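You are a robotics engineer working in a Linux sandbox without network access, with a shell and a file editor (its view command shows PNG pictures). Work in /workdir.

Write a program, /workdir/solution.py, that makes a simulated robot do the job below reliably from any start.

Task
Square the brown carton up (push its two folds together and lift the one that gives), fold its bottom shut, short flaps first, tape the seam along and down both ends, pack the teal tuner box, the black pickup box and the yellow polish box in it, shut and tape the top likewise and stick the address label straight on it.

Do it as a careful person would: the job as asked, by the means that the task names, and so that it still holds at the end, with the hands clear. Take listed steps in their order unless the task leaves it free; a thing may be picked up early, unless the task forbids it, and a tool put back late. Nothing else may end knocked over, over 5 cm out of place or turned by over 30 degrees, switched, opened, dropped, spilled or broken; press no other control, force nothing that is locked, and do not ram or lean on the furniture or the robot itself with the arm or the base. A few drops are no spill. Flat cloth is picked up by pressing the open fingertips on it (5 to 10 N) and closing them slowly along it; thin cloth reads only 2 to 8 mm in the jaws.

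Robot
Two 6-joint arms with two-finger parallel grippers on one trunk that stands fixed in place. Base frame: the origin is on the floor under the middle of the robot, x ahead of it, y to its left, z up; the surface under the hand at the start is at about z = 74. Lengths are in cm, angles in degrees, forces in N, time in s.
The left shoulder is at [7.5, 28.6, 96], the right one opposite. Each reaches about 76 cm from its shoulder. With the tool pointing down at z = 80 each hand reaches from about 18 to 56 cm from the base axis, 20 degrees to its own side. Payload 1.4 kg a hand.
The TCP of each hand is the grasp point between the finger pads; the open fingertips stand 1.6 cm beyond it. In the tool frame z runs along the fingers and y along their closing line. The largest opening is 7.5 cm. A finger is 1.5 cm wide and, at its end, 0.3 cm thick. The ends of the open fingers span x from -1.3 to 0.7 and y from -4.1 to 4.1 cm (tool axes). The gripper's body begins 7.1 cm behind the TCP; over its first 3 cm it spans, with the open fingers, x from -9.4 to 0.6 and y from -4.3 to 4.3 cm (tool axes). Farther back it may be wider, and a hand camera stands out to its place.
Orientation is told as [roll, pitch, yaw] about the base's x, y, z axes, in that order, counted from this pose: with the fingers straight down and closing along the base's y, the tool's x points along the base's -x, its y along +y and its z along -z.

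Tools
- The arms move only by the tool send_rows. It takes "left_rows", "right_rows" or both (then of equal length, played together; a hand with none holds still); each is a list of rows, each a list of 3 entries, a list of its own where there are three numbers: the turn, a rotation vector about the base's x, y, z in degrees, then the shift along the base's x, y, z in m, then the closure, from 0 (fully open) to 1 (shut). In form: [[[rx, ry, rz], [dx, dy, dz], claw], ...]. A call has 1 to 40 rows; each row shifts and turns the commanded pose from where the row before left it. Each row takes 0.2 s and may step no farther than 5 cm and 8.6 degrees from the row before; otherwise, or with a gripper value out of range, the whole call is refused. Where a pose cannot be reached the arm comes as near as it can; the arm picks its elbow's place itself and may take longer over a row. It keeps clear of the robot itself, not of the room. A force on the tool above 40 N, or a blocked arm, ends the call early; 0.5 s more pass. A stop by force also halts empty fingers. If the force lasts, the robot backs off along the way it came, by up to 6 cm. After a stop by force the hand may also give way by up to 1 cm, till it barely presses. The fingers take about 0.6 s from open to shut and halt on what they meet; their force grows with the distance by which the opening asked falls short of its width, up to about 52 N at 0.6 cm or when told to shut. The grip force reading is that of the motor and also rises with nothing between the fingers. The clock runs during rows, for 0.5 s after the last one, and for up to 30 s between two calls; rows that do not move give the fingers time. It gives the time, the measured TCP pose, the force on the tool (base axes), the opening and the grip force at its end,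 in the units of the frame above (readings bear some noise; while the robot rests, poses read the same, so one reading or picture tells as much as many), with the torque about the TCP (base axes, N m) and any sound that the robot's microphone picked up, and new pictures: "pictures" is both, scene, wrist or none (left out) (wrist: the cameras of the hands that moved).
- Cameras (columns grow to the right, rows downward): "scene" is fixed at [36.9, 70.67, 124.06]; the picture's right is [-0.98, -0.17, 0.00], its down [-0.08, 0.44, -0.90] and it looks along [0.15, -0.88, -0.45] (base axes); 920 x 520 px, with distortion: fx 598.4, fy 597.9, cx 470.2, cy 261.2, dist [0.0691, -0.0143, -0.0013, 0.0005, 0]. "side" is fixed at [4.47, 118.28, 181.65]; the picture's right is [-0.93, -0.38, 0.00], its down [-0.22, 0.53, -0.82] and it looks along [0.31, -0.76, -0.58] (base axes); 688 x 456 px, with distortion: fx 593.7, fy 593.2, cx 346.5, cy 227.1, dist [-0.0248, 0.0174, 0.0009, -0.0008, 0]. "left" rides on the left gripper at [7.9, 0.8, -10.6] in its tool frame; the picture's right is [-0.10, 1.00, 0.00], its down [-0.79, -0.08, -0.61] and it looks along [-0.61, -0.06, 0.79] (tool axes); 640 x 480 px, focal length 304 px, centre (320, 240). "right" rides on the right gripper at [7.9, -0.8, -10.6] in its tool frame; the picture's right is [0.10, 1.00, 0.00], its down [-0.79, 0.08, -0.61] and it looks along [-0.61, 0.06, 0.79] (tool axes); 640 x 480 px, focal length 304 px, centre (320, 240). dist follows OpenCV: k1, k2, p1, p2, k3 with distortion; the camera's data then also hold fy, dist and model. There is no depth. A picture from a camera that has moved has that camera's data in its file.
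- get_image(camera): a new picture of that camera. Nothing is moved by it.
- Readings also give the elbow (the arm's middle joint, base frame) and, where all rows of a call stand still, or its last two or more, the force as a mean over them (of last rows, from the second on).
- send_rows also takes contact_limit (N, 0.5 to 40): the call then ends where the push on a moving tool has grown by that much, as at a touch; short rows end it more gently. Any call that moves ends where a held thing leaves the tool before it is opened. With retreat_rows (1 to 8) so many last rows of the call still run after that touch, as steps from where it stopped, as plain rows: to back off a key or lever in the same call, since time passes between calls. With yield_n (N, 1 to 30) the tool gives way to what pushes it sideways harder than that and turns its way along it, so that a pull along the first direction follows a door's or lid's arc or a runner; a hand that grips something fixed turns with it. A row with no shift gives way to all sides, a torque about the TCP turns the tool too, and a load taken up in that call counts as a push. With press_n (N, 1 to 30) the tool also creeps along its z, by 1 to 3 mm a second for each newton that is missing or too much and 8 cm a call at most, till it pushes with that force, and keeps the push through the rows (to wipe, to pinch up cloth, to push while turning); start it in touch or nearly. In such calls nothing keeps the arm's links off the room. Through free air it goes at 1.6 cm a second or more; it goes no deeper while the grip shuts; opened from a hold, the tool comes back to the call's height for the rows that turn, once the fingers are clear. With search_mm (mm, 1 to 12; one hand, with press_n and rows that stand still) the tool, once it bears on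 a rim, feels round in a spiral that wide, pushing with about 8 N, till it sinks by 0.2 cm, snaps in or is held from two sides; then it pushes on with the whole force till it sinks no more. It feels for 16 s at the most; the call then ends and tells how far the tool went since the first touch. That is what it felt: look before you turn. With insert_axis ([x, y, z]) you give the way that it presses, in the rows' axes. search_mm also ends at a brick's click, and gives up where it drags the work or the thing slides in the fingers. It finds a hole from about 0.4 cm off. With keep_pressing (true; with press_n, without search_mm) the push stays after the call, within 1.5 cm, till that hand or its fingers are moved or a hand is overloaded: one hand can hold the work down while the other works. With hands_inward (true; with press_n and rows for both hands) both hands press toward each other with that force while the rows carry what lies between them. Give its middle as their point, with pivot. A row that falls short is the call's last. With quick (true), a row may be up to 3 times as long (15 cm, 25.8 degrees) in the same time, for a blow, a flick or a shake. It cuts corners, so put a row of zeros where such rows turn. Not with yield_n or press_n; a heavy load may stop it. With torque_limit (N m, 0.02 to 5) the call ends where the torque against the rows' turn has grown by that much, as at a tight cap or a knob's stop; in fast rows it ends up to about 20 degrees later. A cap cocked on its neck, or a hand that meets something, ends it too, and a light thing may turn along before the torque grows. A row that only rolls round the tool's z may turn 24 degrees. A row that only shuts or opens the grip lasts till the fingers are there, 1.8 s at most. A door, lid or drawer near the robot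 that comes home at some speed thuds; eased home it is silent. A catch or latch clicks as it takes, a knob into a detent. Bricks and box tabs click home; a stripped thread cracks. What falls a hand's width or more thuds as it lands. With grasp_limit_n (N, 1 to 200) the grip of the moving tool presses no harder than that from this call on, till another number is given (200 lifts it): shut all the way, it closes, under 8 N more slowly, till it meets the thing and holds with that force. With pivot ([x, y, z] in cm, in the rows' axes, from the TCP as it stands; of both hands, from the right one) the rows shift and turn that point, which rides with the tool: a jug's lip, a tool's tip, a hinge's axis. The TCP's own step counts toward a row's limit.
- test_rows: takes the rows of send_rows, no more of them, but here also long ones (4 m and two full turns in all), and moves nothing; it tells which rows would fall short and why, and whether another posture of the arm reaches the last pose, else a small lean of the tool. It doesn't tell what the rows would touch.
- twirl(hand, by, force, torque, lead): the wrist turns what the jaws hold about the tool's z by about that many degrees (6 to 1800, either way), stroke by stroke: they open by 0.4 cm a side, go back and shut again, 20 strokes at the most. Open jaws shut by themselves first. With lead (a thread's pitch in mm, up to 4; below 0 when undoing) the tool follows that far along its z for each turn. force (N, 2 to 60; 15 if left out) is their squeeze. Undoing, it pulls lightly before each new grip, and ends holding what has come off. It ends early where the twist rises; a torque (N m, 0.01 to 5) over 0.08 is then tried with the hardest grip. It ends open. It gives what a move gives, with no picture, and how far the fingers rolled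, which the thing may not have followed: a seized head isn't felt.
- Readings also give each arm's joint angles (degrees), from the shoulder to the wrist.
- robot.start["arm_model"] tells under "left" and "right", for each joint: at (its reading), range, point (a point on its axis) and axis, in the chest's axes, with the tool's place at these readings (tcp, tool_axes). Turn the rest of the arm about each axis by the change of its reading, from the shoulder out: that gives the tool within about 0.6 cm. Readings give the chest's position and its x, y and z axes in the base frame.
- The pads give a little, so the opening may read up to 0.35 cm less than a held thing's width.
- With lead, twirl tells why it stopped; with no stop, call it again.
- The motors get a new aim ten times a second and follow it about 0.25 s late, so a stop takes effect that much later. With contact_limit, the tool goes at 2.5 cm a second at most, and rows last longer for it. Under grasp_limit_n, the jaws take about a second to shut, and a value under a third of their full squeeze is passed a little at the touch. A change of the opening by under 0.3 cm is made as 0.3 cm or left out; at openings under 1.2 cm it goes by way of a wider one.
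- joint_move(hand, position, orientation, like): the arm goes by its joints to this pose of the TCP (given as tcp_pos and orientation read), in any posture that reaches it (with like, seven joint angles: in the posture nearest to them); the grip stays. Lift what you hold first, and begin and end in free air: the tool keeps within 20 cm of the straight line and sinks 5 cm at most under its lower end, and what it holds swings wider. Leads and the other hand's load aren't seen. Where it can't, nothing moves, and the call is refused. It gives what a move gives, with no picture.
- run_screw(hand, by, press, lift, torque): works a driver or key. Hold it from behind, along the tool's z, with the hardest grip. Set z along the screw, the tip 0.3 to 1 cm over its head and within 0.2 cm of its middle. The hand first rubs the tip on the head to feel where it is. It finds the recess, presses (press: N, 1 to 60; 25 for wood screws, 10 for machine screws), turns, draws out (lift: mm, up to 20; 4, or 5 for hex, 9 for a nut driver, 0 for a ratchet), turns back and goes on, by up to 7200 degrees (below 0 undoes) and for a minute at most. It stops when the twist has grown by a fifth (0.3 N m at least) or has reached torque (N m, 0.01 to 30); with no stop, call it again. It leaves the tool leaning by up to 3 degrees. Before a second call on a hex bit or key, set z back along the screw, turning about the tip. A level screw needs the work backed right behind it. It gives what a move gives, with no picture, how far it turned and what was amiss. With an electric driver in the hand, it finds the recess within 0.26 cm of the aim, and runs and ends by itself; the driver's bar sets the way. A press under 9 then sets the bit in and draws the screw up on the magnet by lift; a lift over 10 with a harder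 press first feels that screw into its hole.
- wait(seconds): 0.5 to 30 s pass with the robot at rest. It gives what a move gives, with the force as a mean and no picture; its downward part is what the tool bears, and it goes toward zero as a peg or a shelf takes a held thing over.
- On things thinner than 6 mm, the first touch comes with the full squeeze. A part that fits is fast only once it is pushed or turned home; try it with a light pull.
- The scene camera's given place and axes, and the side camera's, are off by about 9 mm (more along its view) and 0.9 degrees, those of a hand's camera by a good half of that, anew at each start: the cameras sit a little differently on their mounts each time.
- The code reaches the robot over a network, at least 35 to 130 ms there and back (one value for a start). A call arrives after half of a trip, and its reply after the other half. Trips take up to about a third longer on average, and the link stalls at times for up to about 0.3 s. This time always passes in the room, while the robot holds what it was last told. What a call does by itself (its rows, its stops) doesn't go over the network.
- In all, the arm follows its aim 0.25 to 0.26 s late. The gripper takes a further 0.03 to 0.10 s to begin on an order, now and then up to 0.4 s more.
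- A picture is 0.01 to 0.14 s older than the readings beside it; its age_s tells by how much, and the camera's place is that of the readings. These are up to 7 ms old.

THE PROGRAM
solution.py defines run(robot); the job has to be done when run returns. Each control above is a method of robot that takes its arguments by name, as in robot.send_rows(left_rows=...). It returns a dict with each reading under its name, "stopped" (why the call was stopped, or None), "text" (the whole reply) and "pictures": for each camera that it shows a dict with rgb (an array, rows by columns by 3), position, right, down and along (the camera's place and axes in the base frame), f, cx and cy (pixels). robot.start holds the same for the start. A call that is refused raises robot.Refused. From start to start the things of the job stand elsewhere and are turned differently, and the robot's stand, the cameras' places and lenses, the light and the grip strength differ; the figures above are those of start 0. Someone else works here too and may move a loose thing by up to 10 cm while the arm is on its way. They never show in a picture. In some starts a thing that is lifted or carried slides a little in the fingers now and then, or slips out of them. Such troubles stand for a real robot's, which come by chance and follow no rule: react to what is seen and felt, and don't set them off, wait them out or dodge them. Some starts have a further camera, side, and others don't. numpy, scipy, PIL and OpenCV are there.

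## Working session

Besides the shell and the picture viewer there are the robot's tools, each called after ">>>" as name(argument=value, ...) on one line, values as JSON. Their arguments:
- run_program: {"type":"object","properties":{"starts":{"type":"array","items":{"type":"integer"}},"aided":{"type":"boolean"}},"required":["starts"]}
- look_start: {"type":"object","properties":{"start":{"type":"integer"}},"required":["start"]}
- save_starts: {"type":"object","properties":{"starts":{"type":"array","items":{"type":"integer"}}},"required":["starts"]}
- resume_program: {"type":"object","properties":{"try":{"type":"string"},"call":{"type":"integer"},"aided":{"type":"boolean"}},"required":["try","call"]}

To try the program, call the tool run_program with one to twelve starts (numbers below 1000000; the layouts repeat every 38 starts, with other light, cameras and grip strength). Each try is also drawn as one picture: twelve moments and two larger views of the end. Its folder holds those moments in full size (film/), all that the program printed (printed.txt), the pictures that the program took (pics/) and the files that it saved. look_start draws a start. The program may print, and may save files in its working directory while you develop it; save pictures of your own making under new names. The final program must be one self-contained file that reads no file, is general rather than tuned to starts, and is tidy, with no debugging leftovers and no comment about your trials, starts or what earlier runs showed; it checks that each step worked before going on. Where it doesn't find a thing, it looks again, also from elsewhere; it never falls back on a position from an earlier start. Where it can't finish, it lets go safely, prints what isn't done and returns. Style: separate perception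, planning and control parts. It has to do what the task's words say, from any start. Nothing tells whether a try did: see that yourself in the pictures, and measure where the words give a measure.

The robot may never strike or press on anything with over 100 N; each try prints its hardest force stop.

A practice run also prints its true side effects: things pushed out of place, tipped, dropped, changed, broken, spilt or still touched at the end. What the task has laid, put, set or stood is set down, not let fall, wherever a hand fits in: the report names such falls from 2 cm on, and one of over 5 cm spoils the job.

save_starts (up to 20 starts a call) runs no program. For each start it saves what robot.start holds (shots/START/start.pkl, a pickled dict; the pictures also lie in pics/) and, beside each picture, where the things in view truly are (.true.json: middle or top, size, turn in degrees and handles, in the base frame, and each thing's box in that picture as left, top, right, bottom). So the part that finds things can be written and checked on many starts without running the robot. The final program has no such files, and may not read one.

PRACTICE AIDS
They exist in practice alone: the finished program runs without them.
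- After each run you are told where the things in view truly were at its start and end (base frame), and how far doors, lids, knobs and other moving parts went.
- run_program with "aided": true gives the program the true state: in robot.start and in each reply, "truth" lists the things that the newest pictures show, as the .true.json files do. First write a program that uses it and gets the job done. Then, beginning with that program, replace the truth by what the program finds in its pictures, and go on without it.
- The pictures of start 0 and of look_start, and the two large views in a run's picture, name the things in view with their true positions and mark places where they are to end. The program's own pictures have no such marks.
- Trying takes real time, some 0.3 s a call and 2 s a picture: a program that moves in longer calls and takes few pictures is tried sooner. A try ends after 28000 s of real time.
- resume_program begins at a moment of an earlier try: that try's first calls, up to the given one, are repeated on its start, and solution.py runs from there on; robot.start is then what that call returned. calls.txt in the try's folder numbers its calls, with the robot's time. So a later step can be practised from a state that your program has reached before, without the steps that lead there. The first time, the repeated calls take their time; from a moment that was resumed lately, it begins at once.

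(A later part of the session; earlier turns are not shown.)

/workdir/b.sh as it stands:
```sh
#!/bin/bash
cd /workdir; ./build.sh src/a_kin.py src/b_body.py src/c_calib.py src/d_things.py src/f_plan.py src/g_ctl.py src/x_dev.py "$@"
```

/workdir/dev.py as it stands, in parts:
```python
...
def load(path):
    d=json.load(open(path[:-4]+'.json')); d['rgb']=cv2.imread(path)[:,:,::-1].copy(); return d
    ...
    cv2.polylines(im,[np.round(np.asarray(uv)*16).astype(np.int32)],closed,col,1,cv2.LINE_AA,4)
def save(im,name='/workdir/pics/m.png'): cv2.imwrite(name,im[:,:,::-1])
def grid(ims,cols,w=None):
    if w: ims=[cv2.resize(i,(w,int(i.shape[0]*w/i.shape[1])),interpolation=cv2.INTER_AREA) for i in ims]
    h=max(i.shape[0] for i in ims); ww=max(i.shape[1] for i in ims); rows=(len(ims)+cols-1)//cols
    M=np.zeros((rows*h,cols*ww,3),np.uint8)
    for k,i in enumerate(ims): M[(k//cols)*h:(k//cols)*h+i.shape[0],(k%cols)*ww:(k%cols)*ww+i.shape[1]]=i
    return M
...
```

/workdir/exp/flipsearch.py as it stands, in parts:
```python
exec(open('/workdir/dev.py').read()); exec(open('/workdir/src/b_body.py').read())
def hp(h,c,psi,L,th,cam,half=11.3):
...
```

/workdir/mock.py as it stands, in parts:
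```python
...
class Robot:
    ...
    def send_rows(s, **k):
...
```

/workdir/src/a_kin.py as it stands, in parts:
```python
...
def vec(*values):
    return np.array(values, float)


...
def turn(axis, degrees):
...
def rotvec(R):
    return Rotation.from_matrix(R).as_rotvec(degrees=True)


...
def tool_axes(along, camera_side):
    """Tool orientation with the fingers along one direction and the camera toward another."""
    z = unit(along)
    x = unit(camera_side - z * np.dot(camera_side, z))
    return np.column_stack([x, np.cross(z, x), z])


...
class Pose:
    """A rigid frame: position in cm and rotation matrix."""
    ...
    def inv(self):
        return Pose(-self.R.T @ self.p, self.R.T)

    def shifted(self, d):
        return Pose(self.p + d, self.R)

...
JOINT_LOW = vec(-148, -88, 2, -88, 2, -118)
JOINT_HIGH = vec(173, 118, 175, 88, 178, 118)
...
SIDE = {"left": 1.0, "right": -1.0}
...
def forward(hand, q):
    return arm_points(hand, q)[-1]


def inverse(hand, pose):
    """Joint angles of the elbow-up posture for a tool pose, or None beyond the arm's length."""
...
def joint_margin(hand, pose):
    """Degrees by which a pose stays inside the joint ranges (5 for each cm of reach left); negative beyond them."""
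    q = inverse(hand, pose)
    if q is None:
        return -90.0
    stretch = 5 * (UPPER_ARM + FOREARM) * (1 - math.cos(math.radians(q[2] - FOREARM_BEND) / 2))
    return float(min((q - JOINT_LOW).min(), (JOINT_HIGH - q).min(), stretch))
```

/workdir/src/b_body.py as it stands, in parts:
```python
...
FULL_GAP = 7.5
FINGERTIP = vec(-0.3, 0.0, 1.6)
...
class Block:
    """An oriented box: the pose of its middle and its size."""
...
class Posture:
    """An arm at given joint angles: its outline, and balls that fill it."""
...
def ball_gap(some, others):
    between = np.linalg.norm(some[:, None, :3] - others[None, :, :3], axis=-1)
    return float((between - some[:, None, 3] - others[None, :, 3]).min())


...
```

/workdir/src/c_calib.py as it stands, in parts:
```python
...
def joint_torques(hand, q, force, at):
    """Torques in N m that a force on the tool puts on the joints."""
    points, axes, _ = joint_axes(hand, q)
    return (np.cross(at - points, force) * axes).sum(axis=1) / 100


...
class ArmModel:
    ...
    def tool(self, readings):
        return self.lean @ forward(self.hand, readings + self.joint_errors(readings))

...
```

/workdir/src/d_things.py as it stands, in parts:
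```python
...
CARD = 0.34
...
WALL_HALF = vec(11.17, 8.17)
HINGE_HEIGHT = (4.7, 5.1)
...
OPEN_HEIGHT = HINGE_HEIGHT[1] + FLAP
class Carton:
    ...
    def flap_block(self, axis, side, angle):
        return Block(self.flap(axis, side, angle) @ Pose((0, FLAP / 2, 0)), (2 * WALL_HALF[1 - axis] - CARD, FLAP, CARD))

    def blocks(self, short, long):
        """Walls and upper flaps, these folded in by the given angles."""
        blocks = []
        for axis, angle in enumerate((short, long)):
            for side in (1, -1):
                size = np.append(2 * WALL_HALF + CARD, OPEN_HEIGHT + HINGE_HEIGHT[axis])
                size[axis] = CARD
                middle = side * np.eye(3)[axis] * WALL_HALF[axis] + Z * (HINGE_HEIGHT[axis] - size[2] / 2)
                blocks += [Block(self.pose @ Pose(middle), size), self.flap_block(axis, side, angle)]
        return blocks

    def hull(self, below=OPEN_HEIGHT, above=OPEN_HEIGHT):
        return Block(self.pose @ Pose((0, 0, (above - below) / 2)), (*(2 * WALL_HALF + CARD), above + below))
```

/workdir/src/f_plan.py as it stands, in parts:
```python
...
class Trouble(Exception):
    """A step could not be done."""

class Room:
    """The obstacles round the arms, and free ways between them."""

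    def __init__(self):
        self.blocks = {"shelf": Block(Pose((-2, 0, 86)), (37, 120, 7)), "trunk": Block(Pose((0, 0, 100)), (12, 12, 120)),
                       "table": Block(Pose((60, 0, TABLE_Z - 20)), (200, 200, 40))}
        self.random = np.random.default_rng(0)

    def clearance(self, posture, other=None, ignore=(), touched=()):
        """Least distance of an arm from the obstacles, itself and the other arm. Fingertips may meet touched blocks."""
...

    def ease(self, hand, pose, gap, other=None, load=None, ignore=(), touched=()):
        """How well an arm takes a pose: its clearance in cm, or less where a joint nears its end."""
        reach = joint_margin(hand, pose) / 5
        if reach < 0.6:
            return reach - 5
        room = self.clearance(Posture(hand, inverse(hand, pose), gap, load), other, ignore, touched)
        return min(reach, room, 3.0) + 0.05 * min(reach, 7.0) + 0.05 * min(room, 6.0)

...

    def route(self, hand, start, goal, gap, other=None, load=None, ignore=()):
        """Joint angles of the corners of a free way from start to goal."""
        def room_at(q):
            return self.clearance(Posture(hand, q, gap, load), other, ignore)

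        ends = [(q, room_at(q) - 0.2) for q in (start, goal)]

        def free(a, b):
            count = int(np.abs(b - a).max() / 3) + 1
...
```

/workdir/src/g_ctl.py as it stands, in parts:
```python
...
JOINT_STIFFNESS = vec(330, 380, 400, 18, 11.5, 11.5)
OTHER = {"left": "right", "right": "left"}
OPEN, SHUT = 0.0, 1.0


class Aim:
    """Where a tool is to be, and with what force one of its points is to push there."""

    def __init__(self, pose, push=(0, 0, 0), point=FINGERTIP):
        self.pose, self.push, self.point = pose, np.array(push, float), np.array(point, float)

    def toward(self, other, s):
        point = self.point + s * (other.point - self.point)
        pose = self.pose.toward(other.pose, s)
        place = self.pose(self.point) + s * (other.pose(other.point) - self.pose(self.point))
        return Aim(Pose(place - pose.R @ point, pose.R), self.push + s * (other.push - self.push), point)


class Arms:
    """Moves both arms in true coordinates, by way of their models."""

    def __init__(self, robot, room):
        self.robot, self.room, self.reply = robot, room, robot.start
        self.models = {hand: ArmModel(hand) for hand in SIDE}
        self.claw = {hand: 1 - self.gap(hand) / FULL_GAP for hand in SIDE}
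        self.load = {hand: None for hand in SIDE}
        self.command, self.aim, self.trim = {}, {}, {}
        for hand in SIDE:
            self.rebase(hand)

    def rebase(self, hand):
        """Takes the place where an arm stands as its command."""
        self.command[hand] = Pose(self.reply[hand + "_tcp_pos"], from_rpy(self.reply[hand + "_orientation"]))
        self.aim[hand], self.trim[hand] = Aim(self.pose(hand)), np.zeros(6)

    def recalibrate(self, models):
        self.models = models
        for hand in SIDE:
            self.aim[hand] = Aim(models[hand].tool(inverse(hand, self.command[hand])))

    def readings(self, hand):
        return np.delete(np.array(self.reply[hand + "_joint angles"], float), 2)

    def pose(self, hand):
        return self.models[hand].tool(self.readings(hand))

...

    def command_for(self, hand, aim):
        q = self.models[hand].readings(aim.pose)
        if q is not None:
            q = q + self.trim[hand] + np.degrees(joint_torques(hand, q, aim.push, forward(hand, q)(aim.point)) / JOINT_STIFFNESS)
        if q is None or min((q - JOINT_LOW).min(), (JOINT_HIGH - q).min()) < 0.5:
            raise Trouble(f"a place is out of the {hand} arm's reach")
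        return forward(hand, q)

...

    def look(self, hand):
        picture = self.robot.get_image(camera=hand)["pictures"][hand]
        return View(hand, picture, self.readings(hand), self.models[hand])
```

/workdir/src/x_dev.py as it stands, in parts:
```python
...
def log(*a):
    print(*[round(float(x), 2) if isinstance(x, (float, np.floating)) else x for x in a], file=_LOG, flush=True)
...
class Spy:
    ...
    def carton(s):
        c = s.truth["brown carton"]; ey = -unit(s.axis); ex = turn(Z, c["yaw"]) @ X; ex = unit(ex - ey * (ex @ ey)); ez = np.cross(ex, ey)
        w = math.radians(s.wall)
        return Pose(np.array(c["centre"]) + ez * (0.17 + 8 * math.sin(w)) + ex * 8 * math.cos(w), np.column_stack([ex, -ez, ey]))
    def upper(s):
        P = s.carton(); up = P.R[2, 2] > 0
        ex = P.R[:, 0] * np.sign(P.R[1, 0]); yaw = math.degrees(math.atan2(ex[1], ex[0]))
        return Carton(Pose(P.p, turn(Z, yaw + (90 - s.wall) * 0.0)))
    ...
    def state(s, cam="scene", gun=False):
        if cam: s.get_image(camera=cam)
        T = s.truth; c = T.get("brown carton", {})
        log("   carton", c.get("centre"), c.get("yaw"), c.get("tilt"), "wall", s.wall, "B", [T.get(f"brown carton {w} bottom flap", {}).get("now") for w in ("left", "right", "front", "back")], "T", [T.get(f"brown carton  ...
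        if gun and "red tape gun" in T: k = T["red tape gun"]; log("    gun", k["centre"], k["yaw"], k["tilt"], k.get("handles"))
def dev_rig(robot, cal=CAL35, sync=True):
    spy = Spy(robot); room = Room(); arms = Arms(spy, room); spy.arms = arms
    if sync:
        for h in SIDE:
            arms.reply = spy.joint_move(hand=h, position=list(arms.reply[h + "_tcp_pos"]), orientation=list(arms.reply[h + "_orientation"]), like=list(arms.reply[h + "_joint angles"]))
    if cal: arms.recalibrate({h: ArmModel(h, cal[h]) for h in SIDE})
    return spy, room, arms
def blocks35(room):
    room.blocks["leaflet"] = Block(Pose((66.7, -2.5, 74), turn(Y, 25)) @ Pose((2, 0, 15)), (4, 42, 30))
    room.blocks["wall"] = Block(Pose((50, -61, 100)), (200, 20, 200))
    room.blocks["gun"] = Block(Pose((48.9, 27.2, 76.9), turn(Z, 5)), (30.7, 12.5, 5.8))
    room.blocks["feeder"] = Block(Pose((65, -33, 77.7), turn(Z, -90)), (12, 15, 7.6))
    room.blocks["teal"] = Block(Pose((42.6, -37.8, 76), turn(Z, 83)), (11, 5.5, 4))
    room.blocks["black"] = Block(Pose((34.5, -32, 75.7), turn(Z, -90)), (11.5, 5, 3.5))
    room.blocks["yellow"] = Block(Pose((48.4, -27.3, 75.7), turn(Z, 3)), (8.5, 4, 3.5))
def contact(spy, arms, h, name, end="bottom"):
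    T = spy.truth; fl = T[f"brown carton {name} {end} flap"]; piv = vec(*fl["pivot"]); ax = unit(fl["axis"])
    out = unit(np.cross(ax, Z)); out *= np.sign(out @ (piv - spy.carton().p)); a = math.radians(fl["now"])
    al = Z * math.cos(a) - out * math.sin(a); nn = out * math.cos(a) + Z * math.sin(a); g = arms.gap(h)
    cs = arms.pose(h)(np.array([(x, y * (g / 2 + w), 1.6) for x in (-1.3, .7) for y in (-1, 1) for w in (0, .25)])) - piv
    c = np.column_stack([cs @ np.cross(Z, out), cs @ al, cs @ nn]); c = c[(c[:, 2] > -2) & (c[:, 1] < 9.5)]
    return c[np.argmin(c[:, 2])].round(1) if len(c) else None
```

>>> run_program(starts=[35,12], aided=true)

```text
start 35: the program ran to its end; ended at 204 s after 133 calls; force stops 0; side effects: none; picture: runs/048_start35/film.png
truly, at the start (base frame, cm): brown carton middle [46.5, 5.5, 74.2], turned -90.0 degrees; teal tuner box middle [42.6, -37.8, 76.0], turned 83.0 degrees; brown carton inside top [42.0, 5.5, 82.3], turned -90.0 degrees; black pickup box middle [34.5, -32.0, 75.7], turned -90.0 degrees; yellow polish box middle [48.4, -27.3, 75.7], turned 3.0 degrees; address label middle [63.5, -33.0, 81.5], turned -90.0 degrees; brown carton front bottom flap middle [37.4, 5.5, 74.2], turned to 0.0 degrees (shut 90.0, open 0.0); brown carton left bottom flap middle [37.8, 8.5, 74.8], turned to 0.0 degrees (shut 90.0, open 0.0); brown carton back bottom flap middle [37.4, -10.5, 75.1], turned to 0.0 degrees (shut 90.0, open 0.0); brown carton left wall middle [46.5, 8.5, 74.8], turned to 2.0 degrees (shut 90.0, open 0.0); brown carton back wall middle [46.5, -10.5, 75.1], turned to 178.0 degrees (shut 90.0, open 0.0); brown carton back top flap middle [55.6, -10.5, 75.1], turned to 0.0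 degrees (shut 90.0, open 0.0); brown carton left top flap middle [55.2, 8.5, 74.8], turned to 0.0 degrees (shut 90.0, open 0.0); brown carton front top flap middle [55.6, 5.5, 74.2], turned to 0.0 degrees (shut 90.0, open 0.0); red tape gun middle [48.9, 27.2, 76.9], turned 5.0 degrees; label feeder middle [66.1, -33.0, 77.7], turned -90.0 degrees
truly, at the end (base frame, cm): brown carton middle [46.5, 5.5, 74.2], turned -90.0 degrees; teal tuner box middle [42.6, -37.8, 76.0], turned 83.0 degrees; brown carton inside top [42.0, 5.5, 82.3], turned -90.0 degrees; black pickup box middle [34.5, -32.0, 75.7], turned -90.0 degrees; yellow polish box middle [48.4, -27.3, 75.7], turned 3.0 degrees; address label middle [63.5, -33.0, 81.5], turned -90.0 degrees; red tape gun middle [48.9, 27.2, 76.9], turned 5.0 degrees; brown carton back bottom flap middle [37.4, -10.5, 75.1], turned to 0.0 degrees (shut 90.0, open 0.0); grey bar magnet middle [42.5, 43.5, 74.4], turned -90.0 degrees; brown carton left bottom flap middle [37.8, 8.5, 74.8], turned to 0.0 degrees (shut 90.0, open 0.0); brown carton back wall middle [46.5, -10.5, 75.1], turned to 178.0 degrees (shut 90.0, open 0.0); wound coil middle [49.0, 43.0, 74.7], turned -90.0 degrees; brown carton left wall middle [46.5, 8.5, 74.8], turned to 2.0 degrees (shut 90.0, open 0.0); brown carton front bottom flap middle [37.4, 5.5, 74.2], turned to 0.0 degrees (shut 90.0, open 0.0); wound coil middle [55.0, 43.0, 74.7], turned -90.0 degrees; brown carton left top flap middle [55.2, 8.5, 74.8], turned to 0.0 degrees (shut 90.0, open 0.0)
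truly, parts that move: brown carton front bottom flap turns from 90 (shut) to 0 (open) degrees: 0 at the start, 0 to 0 on the way, 0 at the end; brown carton left bottom flap turns from 90 (shut) to 0 (open) degrees: 0 at the start, 0 to 0 on the way, 0 at the end; brown carton back bottom flap turns from 90 (shut) to 0 (open) degrees: 0 at the start, 0 to 0 on the way, 0 at the end; brown carton left wall turns from 90 (shut) to 0 (open) degrees: 2 at the start, 2 to 2 on the way, 2 at the end; brown carton back wall turns from 90 (shut) to 0 (open) degrees: 178 at the start, 178 to 178 on the way, 178 at the end; brown carton back top flap turns from 90 (shut) to 0 (open) degrees: 0 at the start, 0 to 0 on the way, 0 at the end; brown carton left top flap turns from 90 (shut) to 0 (open) degrees: 0 at the start, 0 to 0 on the way, 0 at the end; brown carton front top flap turns from 90 (shut) to 0 (open) degrees: 0 at the start, 0 to 0 on the way, 0 at the end

start 12: the program ran to its end; ended at 219 s after 133 calls; force stops 0; side effects: none; picture: runs/048_start12/film.png
truly, at the start (base frame, cm): brown carton middle [45.4, -0.2, 74.2], turned -87.0 degrees; teal tuner box middle [57.8, -46.6, 76.0], turned -178.0 degrees; brown carton inside top [40.9, -0.4, 82.3], turned -87.0 degrees; black pickup box middle [42.4, -40.5, 75.7], turned 118.0 degrees; yellow polish box middle [58.1, -34.6, 75.7], turned -145.0 degrees; address label middle [69.9, -43.3, 81.5], turned -78.0 degrees; brown carton left bottom flap middle [36.5, 2.4, 74.8], turned to 0.0 degrees (shut 90.0, open 0.0); brown carton front bottom flap middle [36.3, -0.6, 74.2], turned to 0.0 degrees (shut 90.0, open 0.0); brown carton back bottom flap middle [37.0, -16.6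, 75.1], turned to 0.0 degrees (shut 90.0, open 0.0); brown carton left wall middle [45.2, 2.8, 74.8], turned to 2.0 degrees (shut 90.0, open 0.0); brown carton back wall middle [46.1, -16.2, 75.1], turned to 178.0 degrees (shut 90.0, open 0.0); brown carton left top flap middle [54.0, 3.2, 74.8], turned to 0.0 degrees (shut 90.0, open 0.0); brown carton front top flap middle [54.5, 0.2, 74.2], turned to 0.0 degrees (shut 90.0, open 0.0); brown carton back top flap middle [55.2, -15.7, 75.1], turned to 0.0 degrees (shut 90.0, open 0.0); red tape gun middle [52.3, 21.6, 76.9], turned 3.0 degrees
truly, at the end (base frame, cm): brown carton middle [45.4, -0.2, 74.2], turned -87.0 degrees; teal tuner box middle [57.8, -46.6, 76.0], turned -178.0 degrees; brown carton inside top [40.9, -0.4, 82.3], turned -87.0 degrees; black pickup box middle [42.4, -40.5, 75.7], turned 118.0 degrees; yellow polish box middle [58.1, -34.6, 75.7], turned -145.0 degrees; address label middle [69.9, -43.3, 81.5], turned -78.0 degrees; brown carton back bottom flap middle [37.0, -16.6, 75.1], turned to 0.0 degrees (shut 90.0, open 0.0); grey bar magnet middle [42.5, 38.5, 74.4], turned -90.0 degrees; red tape gun middle [52.3, 21.6, 76.9], turned 3.0 degrees; grey bar magnet middle [47.5, 38.5, 74.4], turned -90.0 degrees; brown carton back wall middle [46.1, -16.2, 75.1], turned to 178.0 degrees (shut 90.0, open 0.0); wound coil middle [54.0, 38.0, 74.7], turned -90.0 degrees; brown carton back top flap middle [55.2, -15.7, 75.1], turned to 0.0 degrees (shut 90.0, open 0.0); wound coil middle [60.0, 38.0, 74.7], turned -90.0 degrees; brown carton front bottom flap middle [36.3, -0.6, 74.2], turned to 0.0 degrees (shut 90.0, open 0.0); brown carton left wall middle [45.2, 2.8, 74.8], turned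 to 2.0 degrees (shut 90.0, open 0.0)
truly, parts that move: brown carton left bottom flap turns from 90 (shut) to 0 (open) degrees: 0 at the start, 0 to 0 on the way, 0 at the end; brown carton front bottom flap turns from 90 (shut) to 0 (open) degrees: 0 at the start, 0 to 0 on the way, 0 at the end; brown carton back bottom flap turns from 90 (shut) to 0 (open) degrees: 0 at the start, 0 to 0 on the way, 0 at the end; brown carton left wall turns from 90 (shut) to 0 (open) degrees: 2 at the start, 2 to 2 on the way, 2 at the end; brown carton back wall turns from 90 (shut) to 0 (open) degrees: 178 at the start, 178 to 178 on the way, 178 at the end; brown carton left top flap turns from 90 (shut) to 0 (open) degrees: 0 at the start, 0 to 0 on the way, 0 at the end; brown carton front top flap turns from 90 (shut) to 0 (open) degrees: 0 at the start, 0 to 0 on the way, 0 at the end; brown carton back top flap turns from 90 (shut) to 0 (open) degrees: 0 at the start, 0 to 0 on the way, 0 at the end
```

```bash
cd /workdir; cat > /tmp/fr.py <<'E'
exec(open('/workdir/dev.py').read())
import matplotlib; matplotlib.use('Agg'); import matplotlib.pyplot as plt
fig,ax=plt.subplots(4,6,figsize=(15,9))
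for i,(st,h) in enumerate(itertools.product((35,12),SIDE)):
    D=pickle.load(open(glob.glob(f'/workdir/runs/048_start{st}/fric.pkl')[0],'rb'))
    c=np.array([d[h][0] for d in D]); r1=np.array([d[h][1] for d in D]); r2=np.array([d[h][2] for d in D])
    print(st,h,'drift',np.abs(r2-r1)[::5].mean(0))
    for j in range(6):
        ax[i,j].plot(c[1:,j]-r2[:-1,j],(r1-c)[1:,j],'.'); ax[i,j].set_xlim(-5,5); ax[i,j].grid()
plt.tight_layout(); plt.savefig('/workdir/pics/m.png',dpi=80)
E
python3 /tmp/fr.py
```

```text
Traceback (most recent call last):
  File "/tmp/fr.py", line 2, in <module>
    import matplotlib; matplotlib.use('Agg'); import matplotlib.pyplot as plt
    ^^^^^^^^^^^^^^^^^
ModuleNotFoundError: No module named 'matplotlib'
```

View /workdir/pics/m.png

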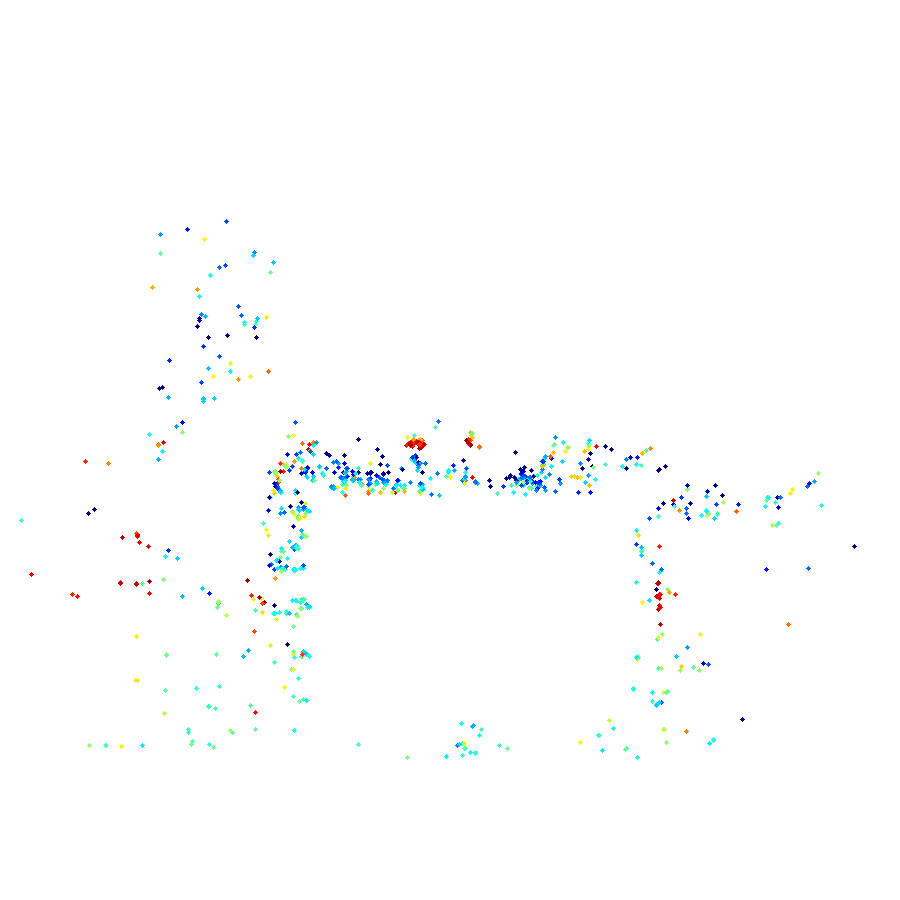

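```bash
cd /workdir; cat > /tmp/fr.py <<'E'
exec(open('/workdir/dev.py').read())
ims=[]
for i,(st,h) in enumerate(itertools.product((35,12),SIDE)):
    D=pickle.load(open(f'/workdir/runs/048_start{st}/fric.pkl','rb'))
    c=np.array([d[h][0] for d in D]); r1=np.array([d[h][1] for d in D]); r2=np.array([d[h][2] for d in D])
    print(st,h,'drift',np.abs(r2-r1)[::5].mean(0))
    dq=c[1:]-r2[:-1]; e=(r1-c)[1:]
    print('   up',[round(np.median(e[dq[:,j]>1.2,j]),2) for j in range(6)],'down',[round(np.median(e[dq[:,j]<-1.2,j]),2) for j in range(6)])
    for j in range(6):
        im=np.full((170,170,3),255,np.uint8); cv2.line(im,(0,85),(170,85),(180,)*3); cv2.line(im,(85,0),(85,170),(180,)*3); cv2.rectangle(im,(0,0),(169,169),(0,0,0))
        for a,b in zip(dq[:,j],e[:,j]): cv2.circle(im,(int(85+np.clip(a,-5,5)*16),int(85-b*50)),2,(200,0,0),-1)
        ims.append(im)
save(grid(ims,6))
E
python3 /tmp/fr.py | sed 's/np.float64//g'
```

```text
35 left drift [0.03 0.01 0.04 0.02 0.   0.03]
   up [(-0.2), (-0.04), (-0.08), (-0.22), (-0.34), (-0.41)] down [(-0.05), (0.27), (-0.04), (0.27), (0.17), (0.2)]
35 right drift [0.02 0.02 0.03 0.01 0.02 0.  ]
   up [(-0.11), (0.05), (-0.12), (-0.56), (-0.27), (-0.29)] down [(0.05), (0.24), (0.16), (0.29), (0.3), (0.42)]
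12 left drift [0.03 0.02 0.02 0.03 0.02 0.01]
   up [(-0.12), (-0.05), (-0.16), (-0.2), (-0.29), (-0.44)] down [(0.01), (0.22), (0.02), (0.32), (0.25), (0.26)]
12 right drift [0.02 0.03 0.01 0.01 0.02 0.02]
   up [(-0.14), (0.11), (-0.11), (-0.52), (-0.31), (-0.39)] down [(-0.02), (0.24), (0.12), (0.31), (0.14), (0.24)]
```

View /workdir/pics/m.png

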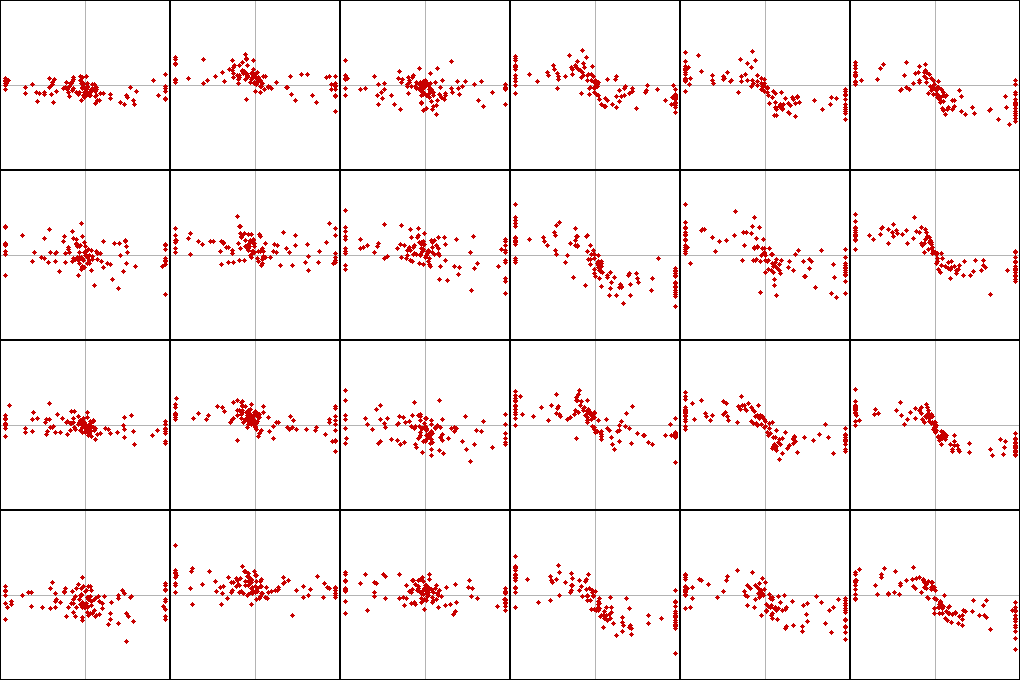

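```bash
cd /workdir; python3 - <<'E'
s=open('src/g_ctl.py').read()
a=s.index("class Aim:"); b=s.index("class Arms:")
s=s[:a]+s[b:]
s=s.replace('''OPEN, SHUT = 0.0, 1.0
''','''JOINT_LAG = vec(0.07, 0.12, 0.08, 0.33, 0.27, 0.32)
JOINT_DROOP = vec(-0.07, 0.13, -0.02, -0.04, -0.05, -0.05)
''')
s=s.replace('''        self.claw = {hand: 1 - self.gap(hand) / FULL_GAP for hand in SIDE}
''','''        self.opening = {hand: self.gap(hand) for hand in SIDE}
''')
s=s.replace("self.command, self.aim, self.trim = {}, {}, {}","self.command, self.aim, self.trim, self.lag = {}, {}, {}, {}")
s=s.replace('''        self.aim[hand], self.trim[hand] = Aim(self.pose(hand)), np.zeros(6)
''','''        self.aim[hand] = Aim(self.pose(hand), gap=self.opening[hand])
        self.trim[hand], self.lag[hand] = np.zeros(6), np.zeros(6)
''')
s=s.replace("self.aim[hand] = Aim(models[hand].tool(inverse(hand, self.command[hand])))","self.aim[hand] = Aim(self.pose(hand), gap=self.opening[hand])")
a=s.index("    def command_for("); b=s.index("    def look(")
s=s[:a]+'''    def commands_for(self, hand, track):
        """The poses to command so that the soft, rubbing joints follow a list of aims."""
        commands, last = [self.command[hand]], self.models[hand].readings(self.aim[hand].pose)
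        for aim in track:
            q = self.models[hand].readings(aim.pose)
            if q is None or last is None:
                raise Trouble(f"a place is out of the {hand} arm's reach")
            self.lag[hand], last = np.clip(self.lag[hand] + q - last, -JOINT_LAG, JOINT_LAG), q
            strain = np.degrees(joint_torques(hand, q, aim.push, forward(hand, q)(aim.point)) / JOINT_STIFFNESS)
            q = q + strain + self.lag[hand] + self.trim[hand] - JOINT_DROOP
            if min((q - JOINT_LOW).min(), (JOINT_HIGH - q).min()) < 0.5:
                raise Trouble(f"a place is out of the {hand} arm's reach")
            commands.append(forward(hand, q))
        return commands

    def play(self, tracks, **options):
        """Plays lists of aims, one aim a row. Returns whether all rows ran."""
        commands = {hand: self.commands_for(hand, track) for hand, track in tracks.items()}
        rows = {hand: [] for hand in tracks}
        for k in range(len(next(iter(tracks.values())))):
            steps = {hand: (poses[k + 1].p - poses[k].p, rotvec(poses[k + 1].R @ poses[k].R.T)) for hand, poses in commands.items()}
            parts = int(max(max(np.linalg.norm(shift) / 4.8, np.linalg.norm(spin) / 8.3) for shift, spin in steps.values())) + 1
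            for hand, (shift, spin) in steps.items():
                if tracks[hand][k].gap is not None:
                    self.opening[hand] = tracks[hand][k].gap
                claw = float(np.clip(1 - self.opening[hand] / FULL_GAP, 0, 1))
                rows[hand] += [[(spin / parts).tolist(), (shift / parts / 100).tolist(), claw]] * parts
        count = len(next(iter(rows.values())))
        calls = math.ceil(count / 40)
        for k in range(calls):
            part = slice(k * count // calls, (k + 1) * count // calls)
            self.reply = self.robot.send_rows(**{hand + "_rows": rows[hand][part] for hand in rows}, **options)
            if self.reply["stopped"] or "out of reach" in self.reply["text"]:
                for hand in tracks:
                    self.opening[hand] = FULL_GAP * (1 - rows[hand][part][0][2])
                    self.rebase(hand)
                return False
        for hand, track in tracks.items():
            self.command[hand], self.aim[hand] = commands[hand][-1], track[-1].changed(gap=self.opening[hand])
        return True

    def move(self, goals, pace=2.5, rest=0, **options):
        """Moves along straight lines through a pose or aim, or a list of them, for each hand; pace is in cm a row."""
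        goals = {hand: [g if isinstance(g, Aim) else Aim(g) for g in (goal if isinstance(goal, list) else [goal])]
                 for hand, goal in goals.items()}
        tracks = {hand: [self.aim[hand]] for hand in goals}
        for k in range(max(map(len, goals.values()))):
            legs = {hand: (tracks[hand][-1], aims[min(k, len(aims) - 1)]) for hand, aims in goals.items()}
            length = max(max(a.pose.gap(b.pose)[0], a.pose.gap(b.pose)[1] / 3, np.linalg.norm(a.push - b.push) / 5)
                         for a, b in legs.values())
            count = max(1, math.ceil(length / pace))
            for hand, (a, b) in legs.items():
                tracks[hand] += [a.toward(b, (n + 1) / count) for n in range(count)]
        return self.play({hand: track[1:] + track[-1:] * rest for hand, track in tracks.items()}, **options)

    def grip(self, hand, gap, **options):
        return self.play({hand: [self.aim[hand].changed(gap=gap)] * 2}, **options)

    def travel(self, hand, goal, ignore=(), pace=4.0):
        """Takes one arm to an aim by a free way."""
        if joint_margin(hand, goal.pose) < 1:
            raise Trouble(f"a place is out of the {hand} arm's reach")
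        for _ in range(2):
            way = [inverse(hand, self.aim[hand].pose)]
            way += self.room.route(hand, way[0], inverse(hand, goal.pose), max(self.gap(hand), goal.gap or 0),
                                   self.posture(OTHER[hand]), self.load[hand], ignore)
            track = []
            for a, b in zip(way, way[1:]):
                shift, spin = forward(hand, a).gap(forward(hand, b))
                count = math.ceil(max(shift * 1.1, spin / 1.9, np.abs(b - a).max() / 2) / pace + 0.01)
                track += [Aim(forward(hand, a + (b - a) * (n + 1) / count)) for n in range(count)]
            track[len(track) // 3:] = [aim.changed(gap=goal.gap) for aim in track[len(track) // 3:]]
            self.trim[hand] = np.zeros(6)
            if self.play({hand: track + [goal]}):
                return
        raise Trouble(f"the {hand} arm was stopped on its way")

    def miss(self, hand):
        return self.pose(hand)(self.aim[hand].point) - self.aim[hand].place

    def settle(self, *hands, within=0.15):
        """Makes up for what is left of the joints' friction and of a load's weight, in free air."""
        for _ in range(3):
            off = [hand for hand in hands if np.linalg.norm(self.miss(hand)) > within]
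            if not off:
                return
            for hand in off:
                miss = inverse(hand, self.aim[hand].pose) - inverse(hand, self.pose(hand))
                self.trim[hand] = np.clip(self.trim[hand] + 0.7 * miss, -3, 3)
            self.play({hand: [self.aim[hand]] for hand in off})

'''+s[b:]
s=s.replace('''        return np.delete(np.array(self.reply[hand + "_joint angles"], float), 2)
''','''        return np.delete(np.array(self.reply[hand + "_joint angles"], float), 2)
''')
open('src/g_ctl.py','w').write(s)
s=open('src/f_plan.py').read()
s=s.replace('''class Room:''','''class Aim:
    """Where a tool is to be, with what force one of its points is to push there, and how wide its jaws stand."""

    def __init__(self, pose, push=(0, 0, 0), point=FINGERTIP, gap=None):
        self.pose, self.push, self.point, self.gap = pose, np.array(push, float), np.array(point, float), gap

    @classmethod
    def at(cls, place, axes, point=FINGERTIP, push=(0, 0, 0), gap=None):
        return cls(Pose(place - axes @ point, axes), push, point, gap)

    @property
    def place(self):
        return self.pose(self.point)

    def changed(self, **parts):
        return Aim(**{**vars(self), **parts})

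    def away(self, shift):
        """The same aim, shifted and pushing on nothing."""
        return self.changed(pose=self.pose.shifted(shift), push=(0, 0, 0))

    def toward(self, other, s):
        def between(a, b):
            return a + s * (b - a)

        gap = other.gap if self.gap is None or other.gap is None else between(self.gap, other.gap)
        return Aim.at(between(self.place, other.place), self.pose.toward(other.pose, s).R, between(self.point, other.point),
                      between(self.push, other.push), gap)

    def posture(self, hand, load=None):
        return Posture(hand, inverse(hand, self.pose), self.gap or 0.0, load)


class Room:''')
a=s.index("    def ease("); b=s.index("    def route(")
s=s[:a]+'''    def ease(self, hand, aim, other=None, load=None, ignore=(), touched=()):
        """How well an arm takes an aim: its clearance in cm, or less where a joint nears its end."""
        reach = joint_margin(hand, aim.pose) / 5
        if reach < 0.6:
            return reach - 5
        room = self.clearance(aim.posture(hand, load), other, ignore, touched)
        return min(reach, room, 3.0) + 0.05 * min(reach, 7.0) + 0.05 * min(room, 6.0)

    def choose(self, hand, options, others=None, load=None, ignore=(), touched=None, least=0.5):
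        """Of options (penalty, list of aims) the aims that the arm takes with most ease."""
        best, chosen = -math.inf, None
        for penalty, aims in options:
            worst = math.inf
            for k in sorted(range(len(aims)), key=lambda k: -abs(2 * k - len(aims))):
                other = others[k] if isinstance(others, list) else others
                worst = min(worst, self.ease(hand, aims[k], other, load, ignore, touched[k] if touched else ()))
                if worst - penalty <= best or worst < least:
                    break
            else:
                best, chosen, self.last_ease = worst - penalty, aims, worst
        if chosen is None:
            raise Trouble(f"the {hand} hand has no room to work")
        return chosen

'''+s[b:]
open('src/f_plan.py','w').write(s)
s=open('src/d_things.py').read()
a=s.index("    def blocks("); b=s.index("    def hull(")
s=s[:a]+'''    def blocks(self, short=0.0, long=0.0):
        """Walls and upper flaps, these folded in by the given angles (one for both, or one for each side)."""
        blocks = []
        for axis, angles in enumerate((short, long)):
            for side, angle in zip((1, -1), np.broadcast_to(angles, 2)):
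                size = np.append(2 * WALL_HALF + CARD, OPEN_HEIGHT + HINGE_HEIGHT[axis])
                size[axis] = CARD
                middle = side * np.eye(3)[axis] * WALL_HALF[axis] + Z * (HINGE_HEIGHT[axis] - size[2] / 2)
                blocks += [Block(self.pose @ Pose(middle), size), self.flap_block(axis, side, angle)]
        return blocks

'''+s[b:]
open('src/d_things.py','w').write(s)
E
cat > src/f2_flaps.py <<'E'


# ---------------------------------------------------------------- planning: folding the flaps

CREASE_TORQUE = (23.0, 31.0)
SPAN_OFFSET = 3.4


def crease_force(axis, angle, reach):
    return CREASE_TORQUE[axis] / reach * min(1.0, angle / 20)


def fold_options(carton, axis, side, stations, offsets, drag=0.0):
    """Ways to fold a flap with the pad of the outer finger; stations are (angle, reach from the hinge, gap)."""
    upright = carton.flap(axis, side, 0)
    across, out = upright.R[:, 0], upright.R[:, 2]
    for offset, camera, tilt, lean, growth in itertools.product(offsets, (1, -1), range(-50, 51, 10), (0, 10, 20), (0, 0.2, 0.4)):
        aims = []
        for angle, reach, gap in stations:
            flap = carton.flap(axis, side, angle)
            axes = turn(across, lean + growth * angle) @ turn(out, tilt) @ tool_axes(-Z, camera * across)
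            outer = np.sign(axes[:, 1] @ out)
            corner = vec(0.7 if axes[:, 0] @ flap.R[:, 1] < 1e-6 * 0 or tilt == 0 else -1.3, outer * gap / 2, 1.6)
            corner[0] = 0.7 if tilt * camera >= 0 else -1.3
            corner[1] += outer * 0.25 * (axes[:, 1] @ flap.R[:, 2] * outer < 0)
            push = -(flap.R[:, 2] + flap.R[:, 1] * drag * math.cos(math.radians(angle))) * crease_force(axis, angle, reach)
            place = flap(0, reach, CARD / 2) + carton.pose.R[:, 1 - axis] * offset
            aims.append(Aim.at(place, axes, corner, push, gap))
        beside = aims[0].away(out * (aims[0].gap / 2 - 0.5))
        yield lean / 30 + growth + abs(tilt) / 100 + abs(offset - offsets[0]) / 10, [beside.away(Z * 4), beside] + aims


def span_aim(carton, angle, load=1.0):
    """The open left hand with one fingertip on the left short flap; at 90 degrees the other meets the right one."""
    flap = carton.flap(0, 1, angle)
    side = carton.pose.R[:, 1]
    axes = turn(carton.pose.R[:, 0], -22) @ tool_axes(-Z, side)
    corner = vec(0.7, FULL_GAP / 2, 1.6)
    reach = WALL_HALF[0] - FULL_GAP / 2
    return Aim.at(flap(SPAN_OFFSET, reach, CARD / 2), axes, corner, -flap.R[:, 2] * load * crease_force(0, angle, reach), FULL_GAP)
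E
cat > exp/e28.py <<'E'

def show(room, hand, aims, K): log(hand, "ease", room.last_ease, "z", K.pose.R.T @ aims[2].pose.R[:, 2], K.pose.R.T @ aims[-1].pose.R[:, 2], "x", K.pose.R.T @ aims[2].pose.R[:, 0], "at", K.pose.inv()(aims[-1].place))
def fold_shorts(spy, room, arms):
    K = spy.upper(); room.blocks["carton"] = K.hull()
    SL = [(a, 6.4, 4.0) for a in (0, 20, 40, 60, 75, 75, 75)]
    SR = [(0, 6.6, 3.8), (20, 6.6, 3.8), (40, 6.6, 3.8), (60, 6.4, 3.8), (78, 6.1, 3.8), (90, 5.6, 1.5), (102, 5.2, 1.5)]
    tl = [K.blocks(max(20, a)) for a, _, _ in SL[:1] * 2 + SL]; tr = [K.blocks(max(20, a)) for a, _, _ in SR[:1] * 2 + SR]
    L = room.choose("left", fold_options(K, 0, 1, SL, [1.0]), ignore=("carton",), touched=tl); show(room, "left", L, K)
    Lp = [a.posture("left") for a in L]; Lp[-1] = span_aim(K, 92).posture("left")
    R = room.choose("right", fold_options(K, 0, -1, SR, [1.0, 0, -1]), Lp, ignore=("carton",), touched=tr); show(room, "right", R, K)
    arms.travel("left", L[0]); arms.travel("right", R[0])
    arms.move({"left": L[1], "right": R[1]}); arms.settle("left", "right")
    for k in range(2, 9):
        arms.move({"left": L[k], "right": R[k]}, pace=1.0); spy.state(None); log("   contacts", contact(spy, arms, "left", "left"), contact(spy, arms, "right", "right"))
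        if spy.wall < 65: raise Trouble("shear")
    arms.move({"left": [L[5].away(0), L[4].away(0), L[3].away(Z)]}, pace=1.2); spy.state()
    K = spy.upper(); room.blocks["carton"] = K.hull()
    arms.move({"left": span_aim(K, 28, 0)}, rest=2); arms.settle("left")
    arms.move({"left": [span_aim(K, 45, 0.2), span_aim(K, 60, 0.5), span_aim(K, 76, 0.9), span_aim(K, 93)]}, pace=1.0); spy.state()
    hold = arms.aim["left"].changed(push=-Z * 6, point=vec(0.7, 0, 1.6))
    arms.move({"left": hold, "right": [R[7].away(0), R[7].away(Z * 2 - K.pose.R[:, 0] * 2), R[7].away(Z * 9 - K.pose.R[:, 0] * 6)]}, pace=1.5); spy.state(); spy.state("left")
    log("L tips in K", spy.upper().pose.inv()(arms.pose("left")([(0.7, 3.75, 1.6), (0.7, -3.75, 1.6)])).round(2).tolist())
def fold_longs(spy, room, arms):
    K = spy.upper(); room.blocks["carton"] = K.hull()
    S = [(0, 6.9, 4.0), (20, 6.5, 4.0), (40, 6.2, 4.0), (57, 6.0, 4.0), (75, 6.0, 4.0), (92, 6.0, 4.0)]
    me = arms.posture("left")
    F = room.choose("right", fold_options(K, 1, -1, S, [-5, -6.5, -8], 0.7), [me] * 6 + [None] * 2, ignore=("carton",), touched=[K.blocks(92, (0, max(20, a))) for a, _, _ in S[:1] * 2 + S]); show(room, "right", F, K)
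    arms.travel("right", F[0]); arms.move({"right": F[1]})
    for k in range(2, 6):
        arms.move({"right": F[k]}, pace=0.9); spy.state(); log("   contact", contact(spy, arms, "right", "back"))
    spy.state("left")
    arms.move({"left": arms.aim["left"].away(-arms.aim["left"].pose.R[:, 2] * 12)}, pace=1.5); spy.state()
    F[-1].push = -Z * 10
    arms.move({"right": F[6:]}, pace=0.9); spy.state()
    K = spy.upper(); room.blocks["carton"] = K.hull()
    S = [(0, 6.9, 4.0), (20, 6.5, 4.0), (40, 6.2, 4.0), (57, 6.0, 4.0), (75, 6.0, 4.0), (92, 6.0, 4.0)]
    N = room.choose("left", fold_options(K, 1, 1, S, [0, 2, 4, 6], 0.7), arms.posture("right"), ignore=("carton",), touched=[K.blocks(92, (max(20, a), 90)) for a, _, _ in S[:1] * 2 + S]); show(room, "left", N, K)
    arms.travel("left", N[0]); arms.move({"left": N[1]})
    N[-1].push = -Z * 8
    for k in range(2, 8):
        arms.move({"left": N[k]}, pace=0.9); spy.state()
    arms.move({"left": [a.away(0) for a in N[-2:3:-1]] + [N[0]], "right": [a.away(0) for a in F[-2:3:-1]] + [F[0]]}, pace=1.2); spy.state()
def run(robot):
    spy, room, arms = dev_rig(robot); blocks35(room)
    spy.state()
    fold_shorts(spy, room, arms); fold_longs(spy, room, arms)
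E
sed -i 's#src/f_plan.py#src/f_plan.py src/f2_*.py#' b.sh
python3 - <<'E'
s=open('/workdir/src/f2_flaps.py').read()
s=s.replace('''            corner = vec(0.7 if axes[:, 0] @ flap.R[:, 1] < 1e-6 * 0 or tilt == 0 else -1.3, outer * gap / 2, 1.6)
            corner[0] = 0.7 if tilt * camera >= 0 else -1.3
            corner[1] += outer * 0.25 * (axes[:, 1] @ flap.R[:, 2] * outer < 0)
''','''            corner = vec(-0.3 - np.sign(round(axes[2, 0], 3)), outer * (gap / 2 + 0.25 * (lean + (1 + growth) * angle > 90)), 1.6)
''').replace("turn(across, lean + growth * angle)","turn(across, lean + growth * angle)")
open('/workdir/src/f2_flaps.py','w').write(s)
E
./b.sh exp/e28.py; python3 mock.py runs/037_start35; grep -v '^#\|^   c' /tmp/mock/log.txt | cut -c1-200| head -12
```

```text
mock ok; robot time 55 cpu 3
left ease 1.25 z [-0.13 -0.64 -0.75] [-0.13 -0.64 -0.75] x [-0.11  0.77 -0.63] at [5.03 1.   6.52]
right ease 0.54 z [ 0.34 -0.   -0.94] [ 0.87 -0.   -0.49] x [ 0.  1. -0.] at [-6.05  0.    3.79]
L tips in K [[3.74, 3.79, 4.02], [-3.76, 3.75, 4.02]]
right ease 0.59 z [ 0.77  0.22 -0.6 ] [ 0.77  0.54 -0.35] x [-0.64  0.26 -0.72] at [-8.   -2.17  5.06]
left ease 3.45 z [ 0.   -0.34 -0.94] [ 0.   -0.34 -0.94] x [-1.  0. -0.] at [0.   2.17 5.06]
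```

```bash
cd /workdir; python3 - <<'E'
s=open('exp/e28.py').read()
s=s.replace('def show(room, hand, aims, K): log(','''def show(room, hand, aims, K, others=None, touched=None):
    if touched:
        for k, a in enumerate(aims):
            p = a.posture(hand); o = others[k] if isinstance(others, list) else others
            log("    ", k, "margin", round(joint_margin(hand, a.pose)), "room", room.clearance(p, None, ("carton",)), "touched", room.clearance(p, None, ("carton",), touched[k]), "other", o and ball_gap(p.bulk, o.bulk), o and np.unravel_index((np.linalg.norm(p.bulk[:, None, :3] - o.bulk[None, :, :3], axis=-1) - p.bulk[:, None, 3] - o.bulk[None, :, 3]).argmin(), (len(p.bulk), len(o.bulk))))
    log(''')
s=s.replace('show(room, "left", L, K)','show(room, "left", L, K, None, tl)').replace('show(room, "right", R, K)','show(room, "right", R, K, Lp, tr)').replace('show(room, "right", F, K)','show(room, "right", F, K, [me] * 6 + [None] * 2, [K.blocks(92, (0, max(20, a))) for a, _, _ in S[:1] * 2 + S])')
open('exp/e28.py','w').write(s)
E
./b.sh exp/e28.py; python3 mock.py runs/037_start35; grep -v '^#\|^   c' /tmp/mock/log.txt | sed 's/np.int64//g' | cut -c1-200| head -42
```

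```text
mock ok; robot time 55 cpu 3
     0 margin 19 room 17.1 touched 7.89 other None None
     1 margin 31 room 19.89 touched 2.06 other None None
     2 margin 35 room 19.81 touched 3.62 other None None
     3 margin 41 room 19.03 touched 2.3 other None None
     4 margin 48 room 18.46 touched 2.86 other None None
     5 margin 53 room 18.09 touched 1.83 other None None
     6 margin 57 room 17.92 touched 0.86 other None None
     7 margin 57 room 17.92 touched 0.86 other None None
     8 margin 57 room 17.92 touched 0.86 other None None
left ease 1.25 z [-0.13 -0.64 -0.75] [-0.13 -0.64 -0.75] x [-0.11  0.77 -0.63] at [5.03 1.   6.52]
     0 margin 21 room 16.66 touched 9.24 other 14.91 ((8), (7))
     1 margin 30 room 16.66 touched 5.66 other 14.91 ((8), (7))
     2 margin 30 room 17.17 touched 5.07 other 12.09 ((8), (7))
     3 margin 34 room 17.12 touched 3.84 other 8.55 ((6), (7))
     4 margin 34 room 17.04 touched 1.99 other 5.25 ((6), (7))
     5 margin 33 room 17.04 touched 0.7 other 2.95 ((6), (5))
     6 margin 33 room 14.22 touched 0.7 other 2.29 ((6), (5))
     7 margin 32 room 11.0 touched 0.7 other 4.27 ((6), (5))
     8 margin 25 room 8.96 touched 0.27 other 0.98 ((6), (5))
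right ease 0.54 z [ 0.34 -0.   -0.94] [ 0.87 -0.   -0.49] x [ 0.  1. -0.] at [-6.05  0.    3.79]
L tips in K [[3.74, 3.79, 4.02], [-3.76, 3.75, 4.02]]
     0 margin 54 room 16.65 touched 9.05 other 5.25 ((6), (0))
     1 margin 57 room 16.49 touched 4.86 other 4.95 ((6), (0))
     2 margin 58 room 16.14 touched 4.46 other 4.02 ((6), (0))
     3 margin 53 room 15.3 touched 2.86 other 2.9 ((6), (9))
     4 margin 48 room 13.85 touched 3.74 other 1.63 ((6), (9))
     5 margin 43 room 12.44 touched 3.56 other 0.73 ((6), (9))
     6 margin 38 room 11.11 touched 2.37 other None None
     7 margin 33 room 10.24 touched 0.82 other None None
right ease 0.59 z [ 0.77  0.22 -0.6 ] [ 0.77  0.54 -0.35] x [-0.64  0.26 -0.72] at [-8.   -2.17  5.06]
left ease 3.45 z [ 0.   -0.34 -0.94] [ 0.   -0.34 -0.94] x [-1.  0. -0.] at [0.   2.17 5.06]
```

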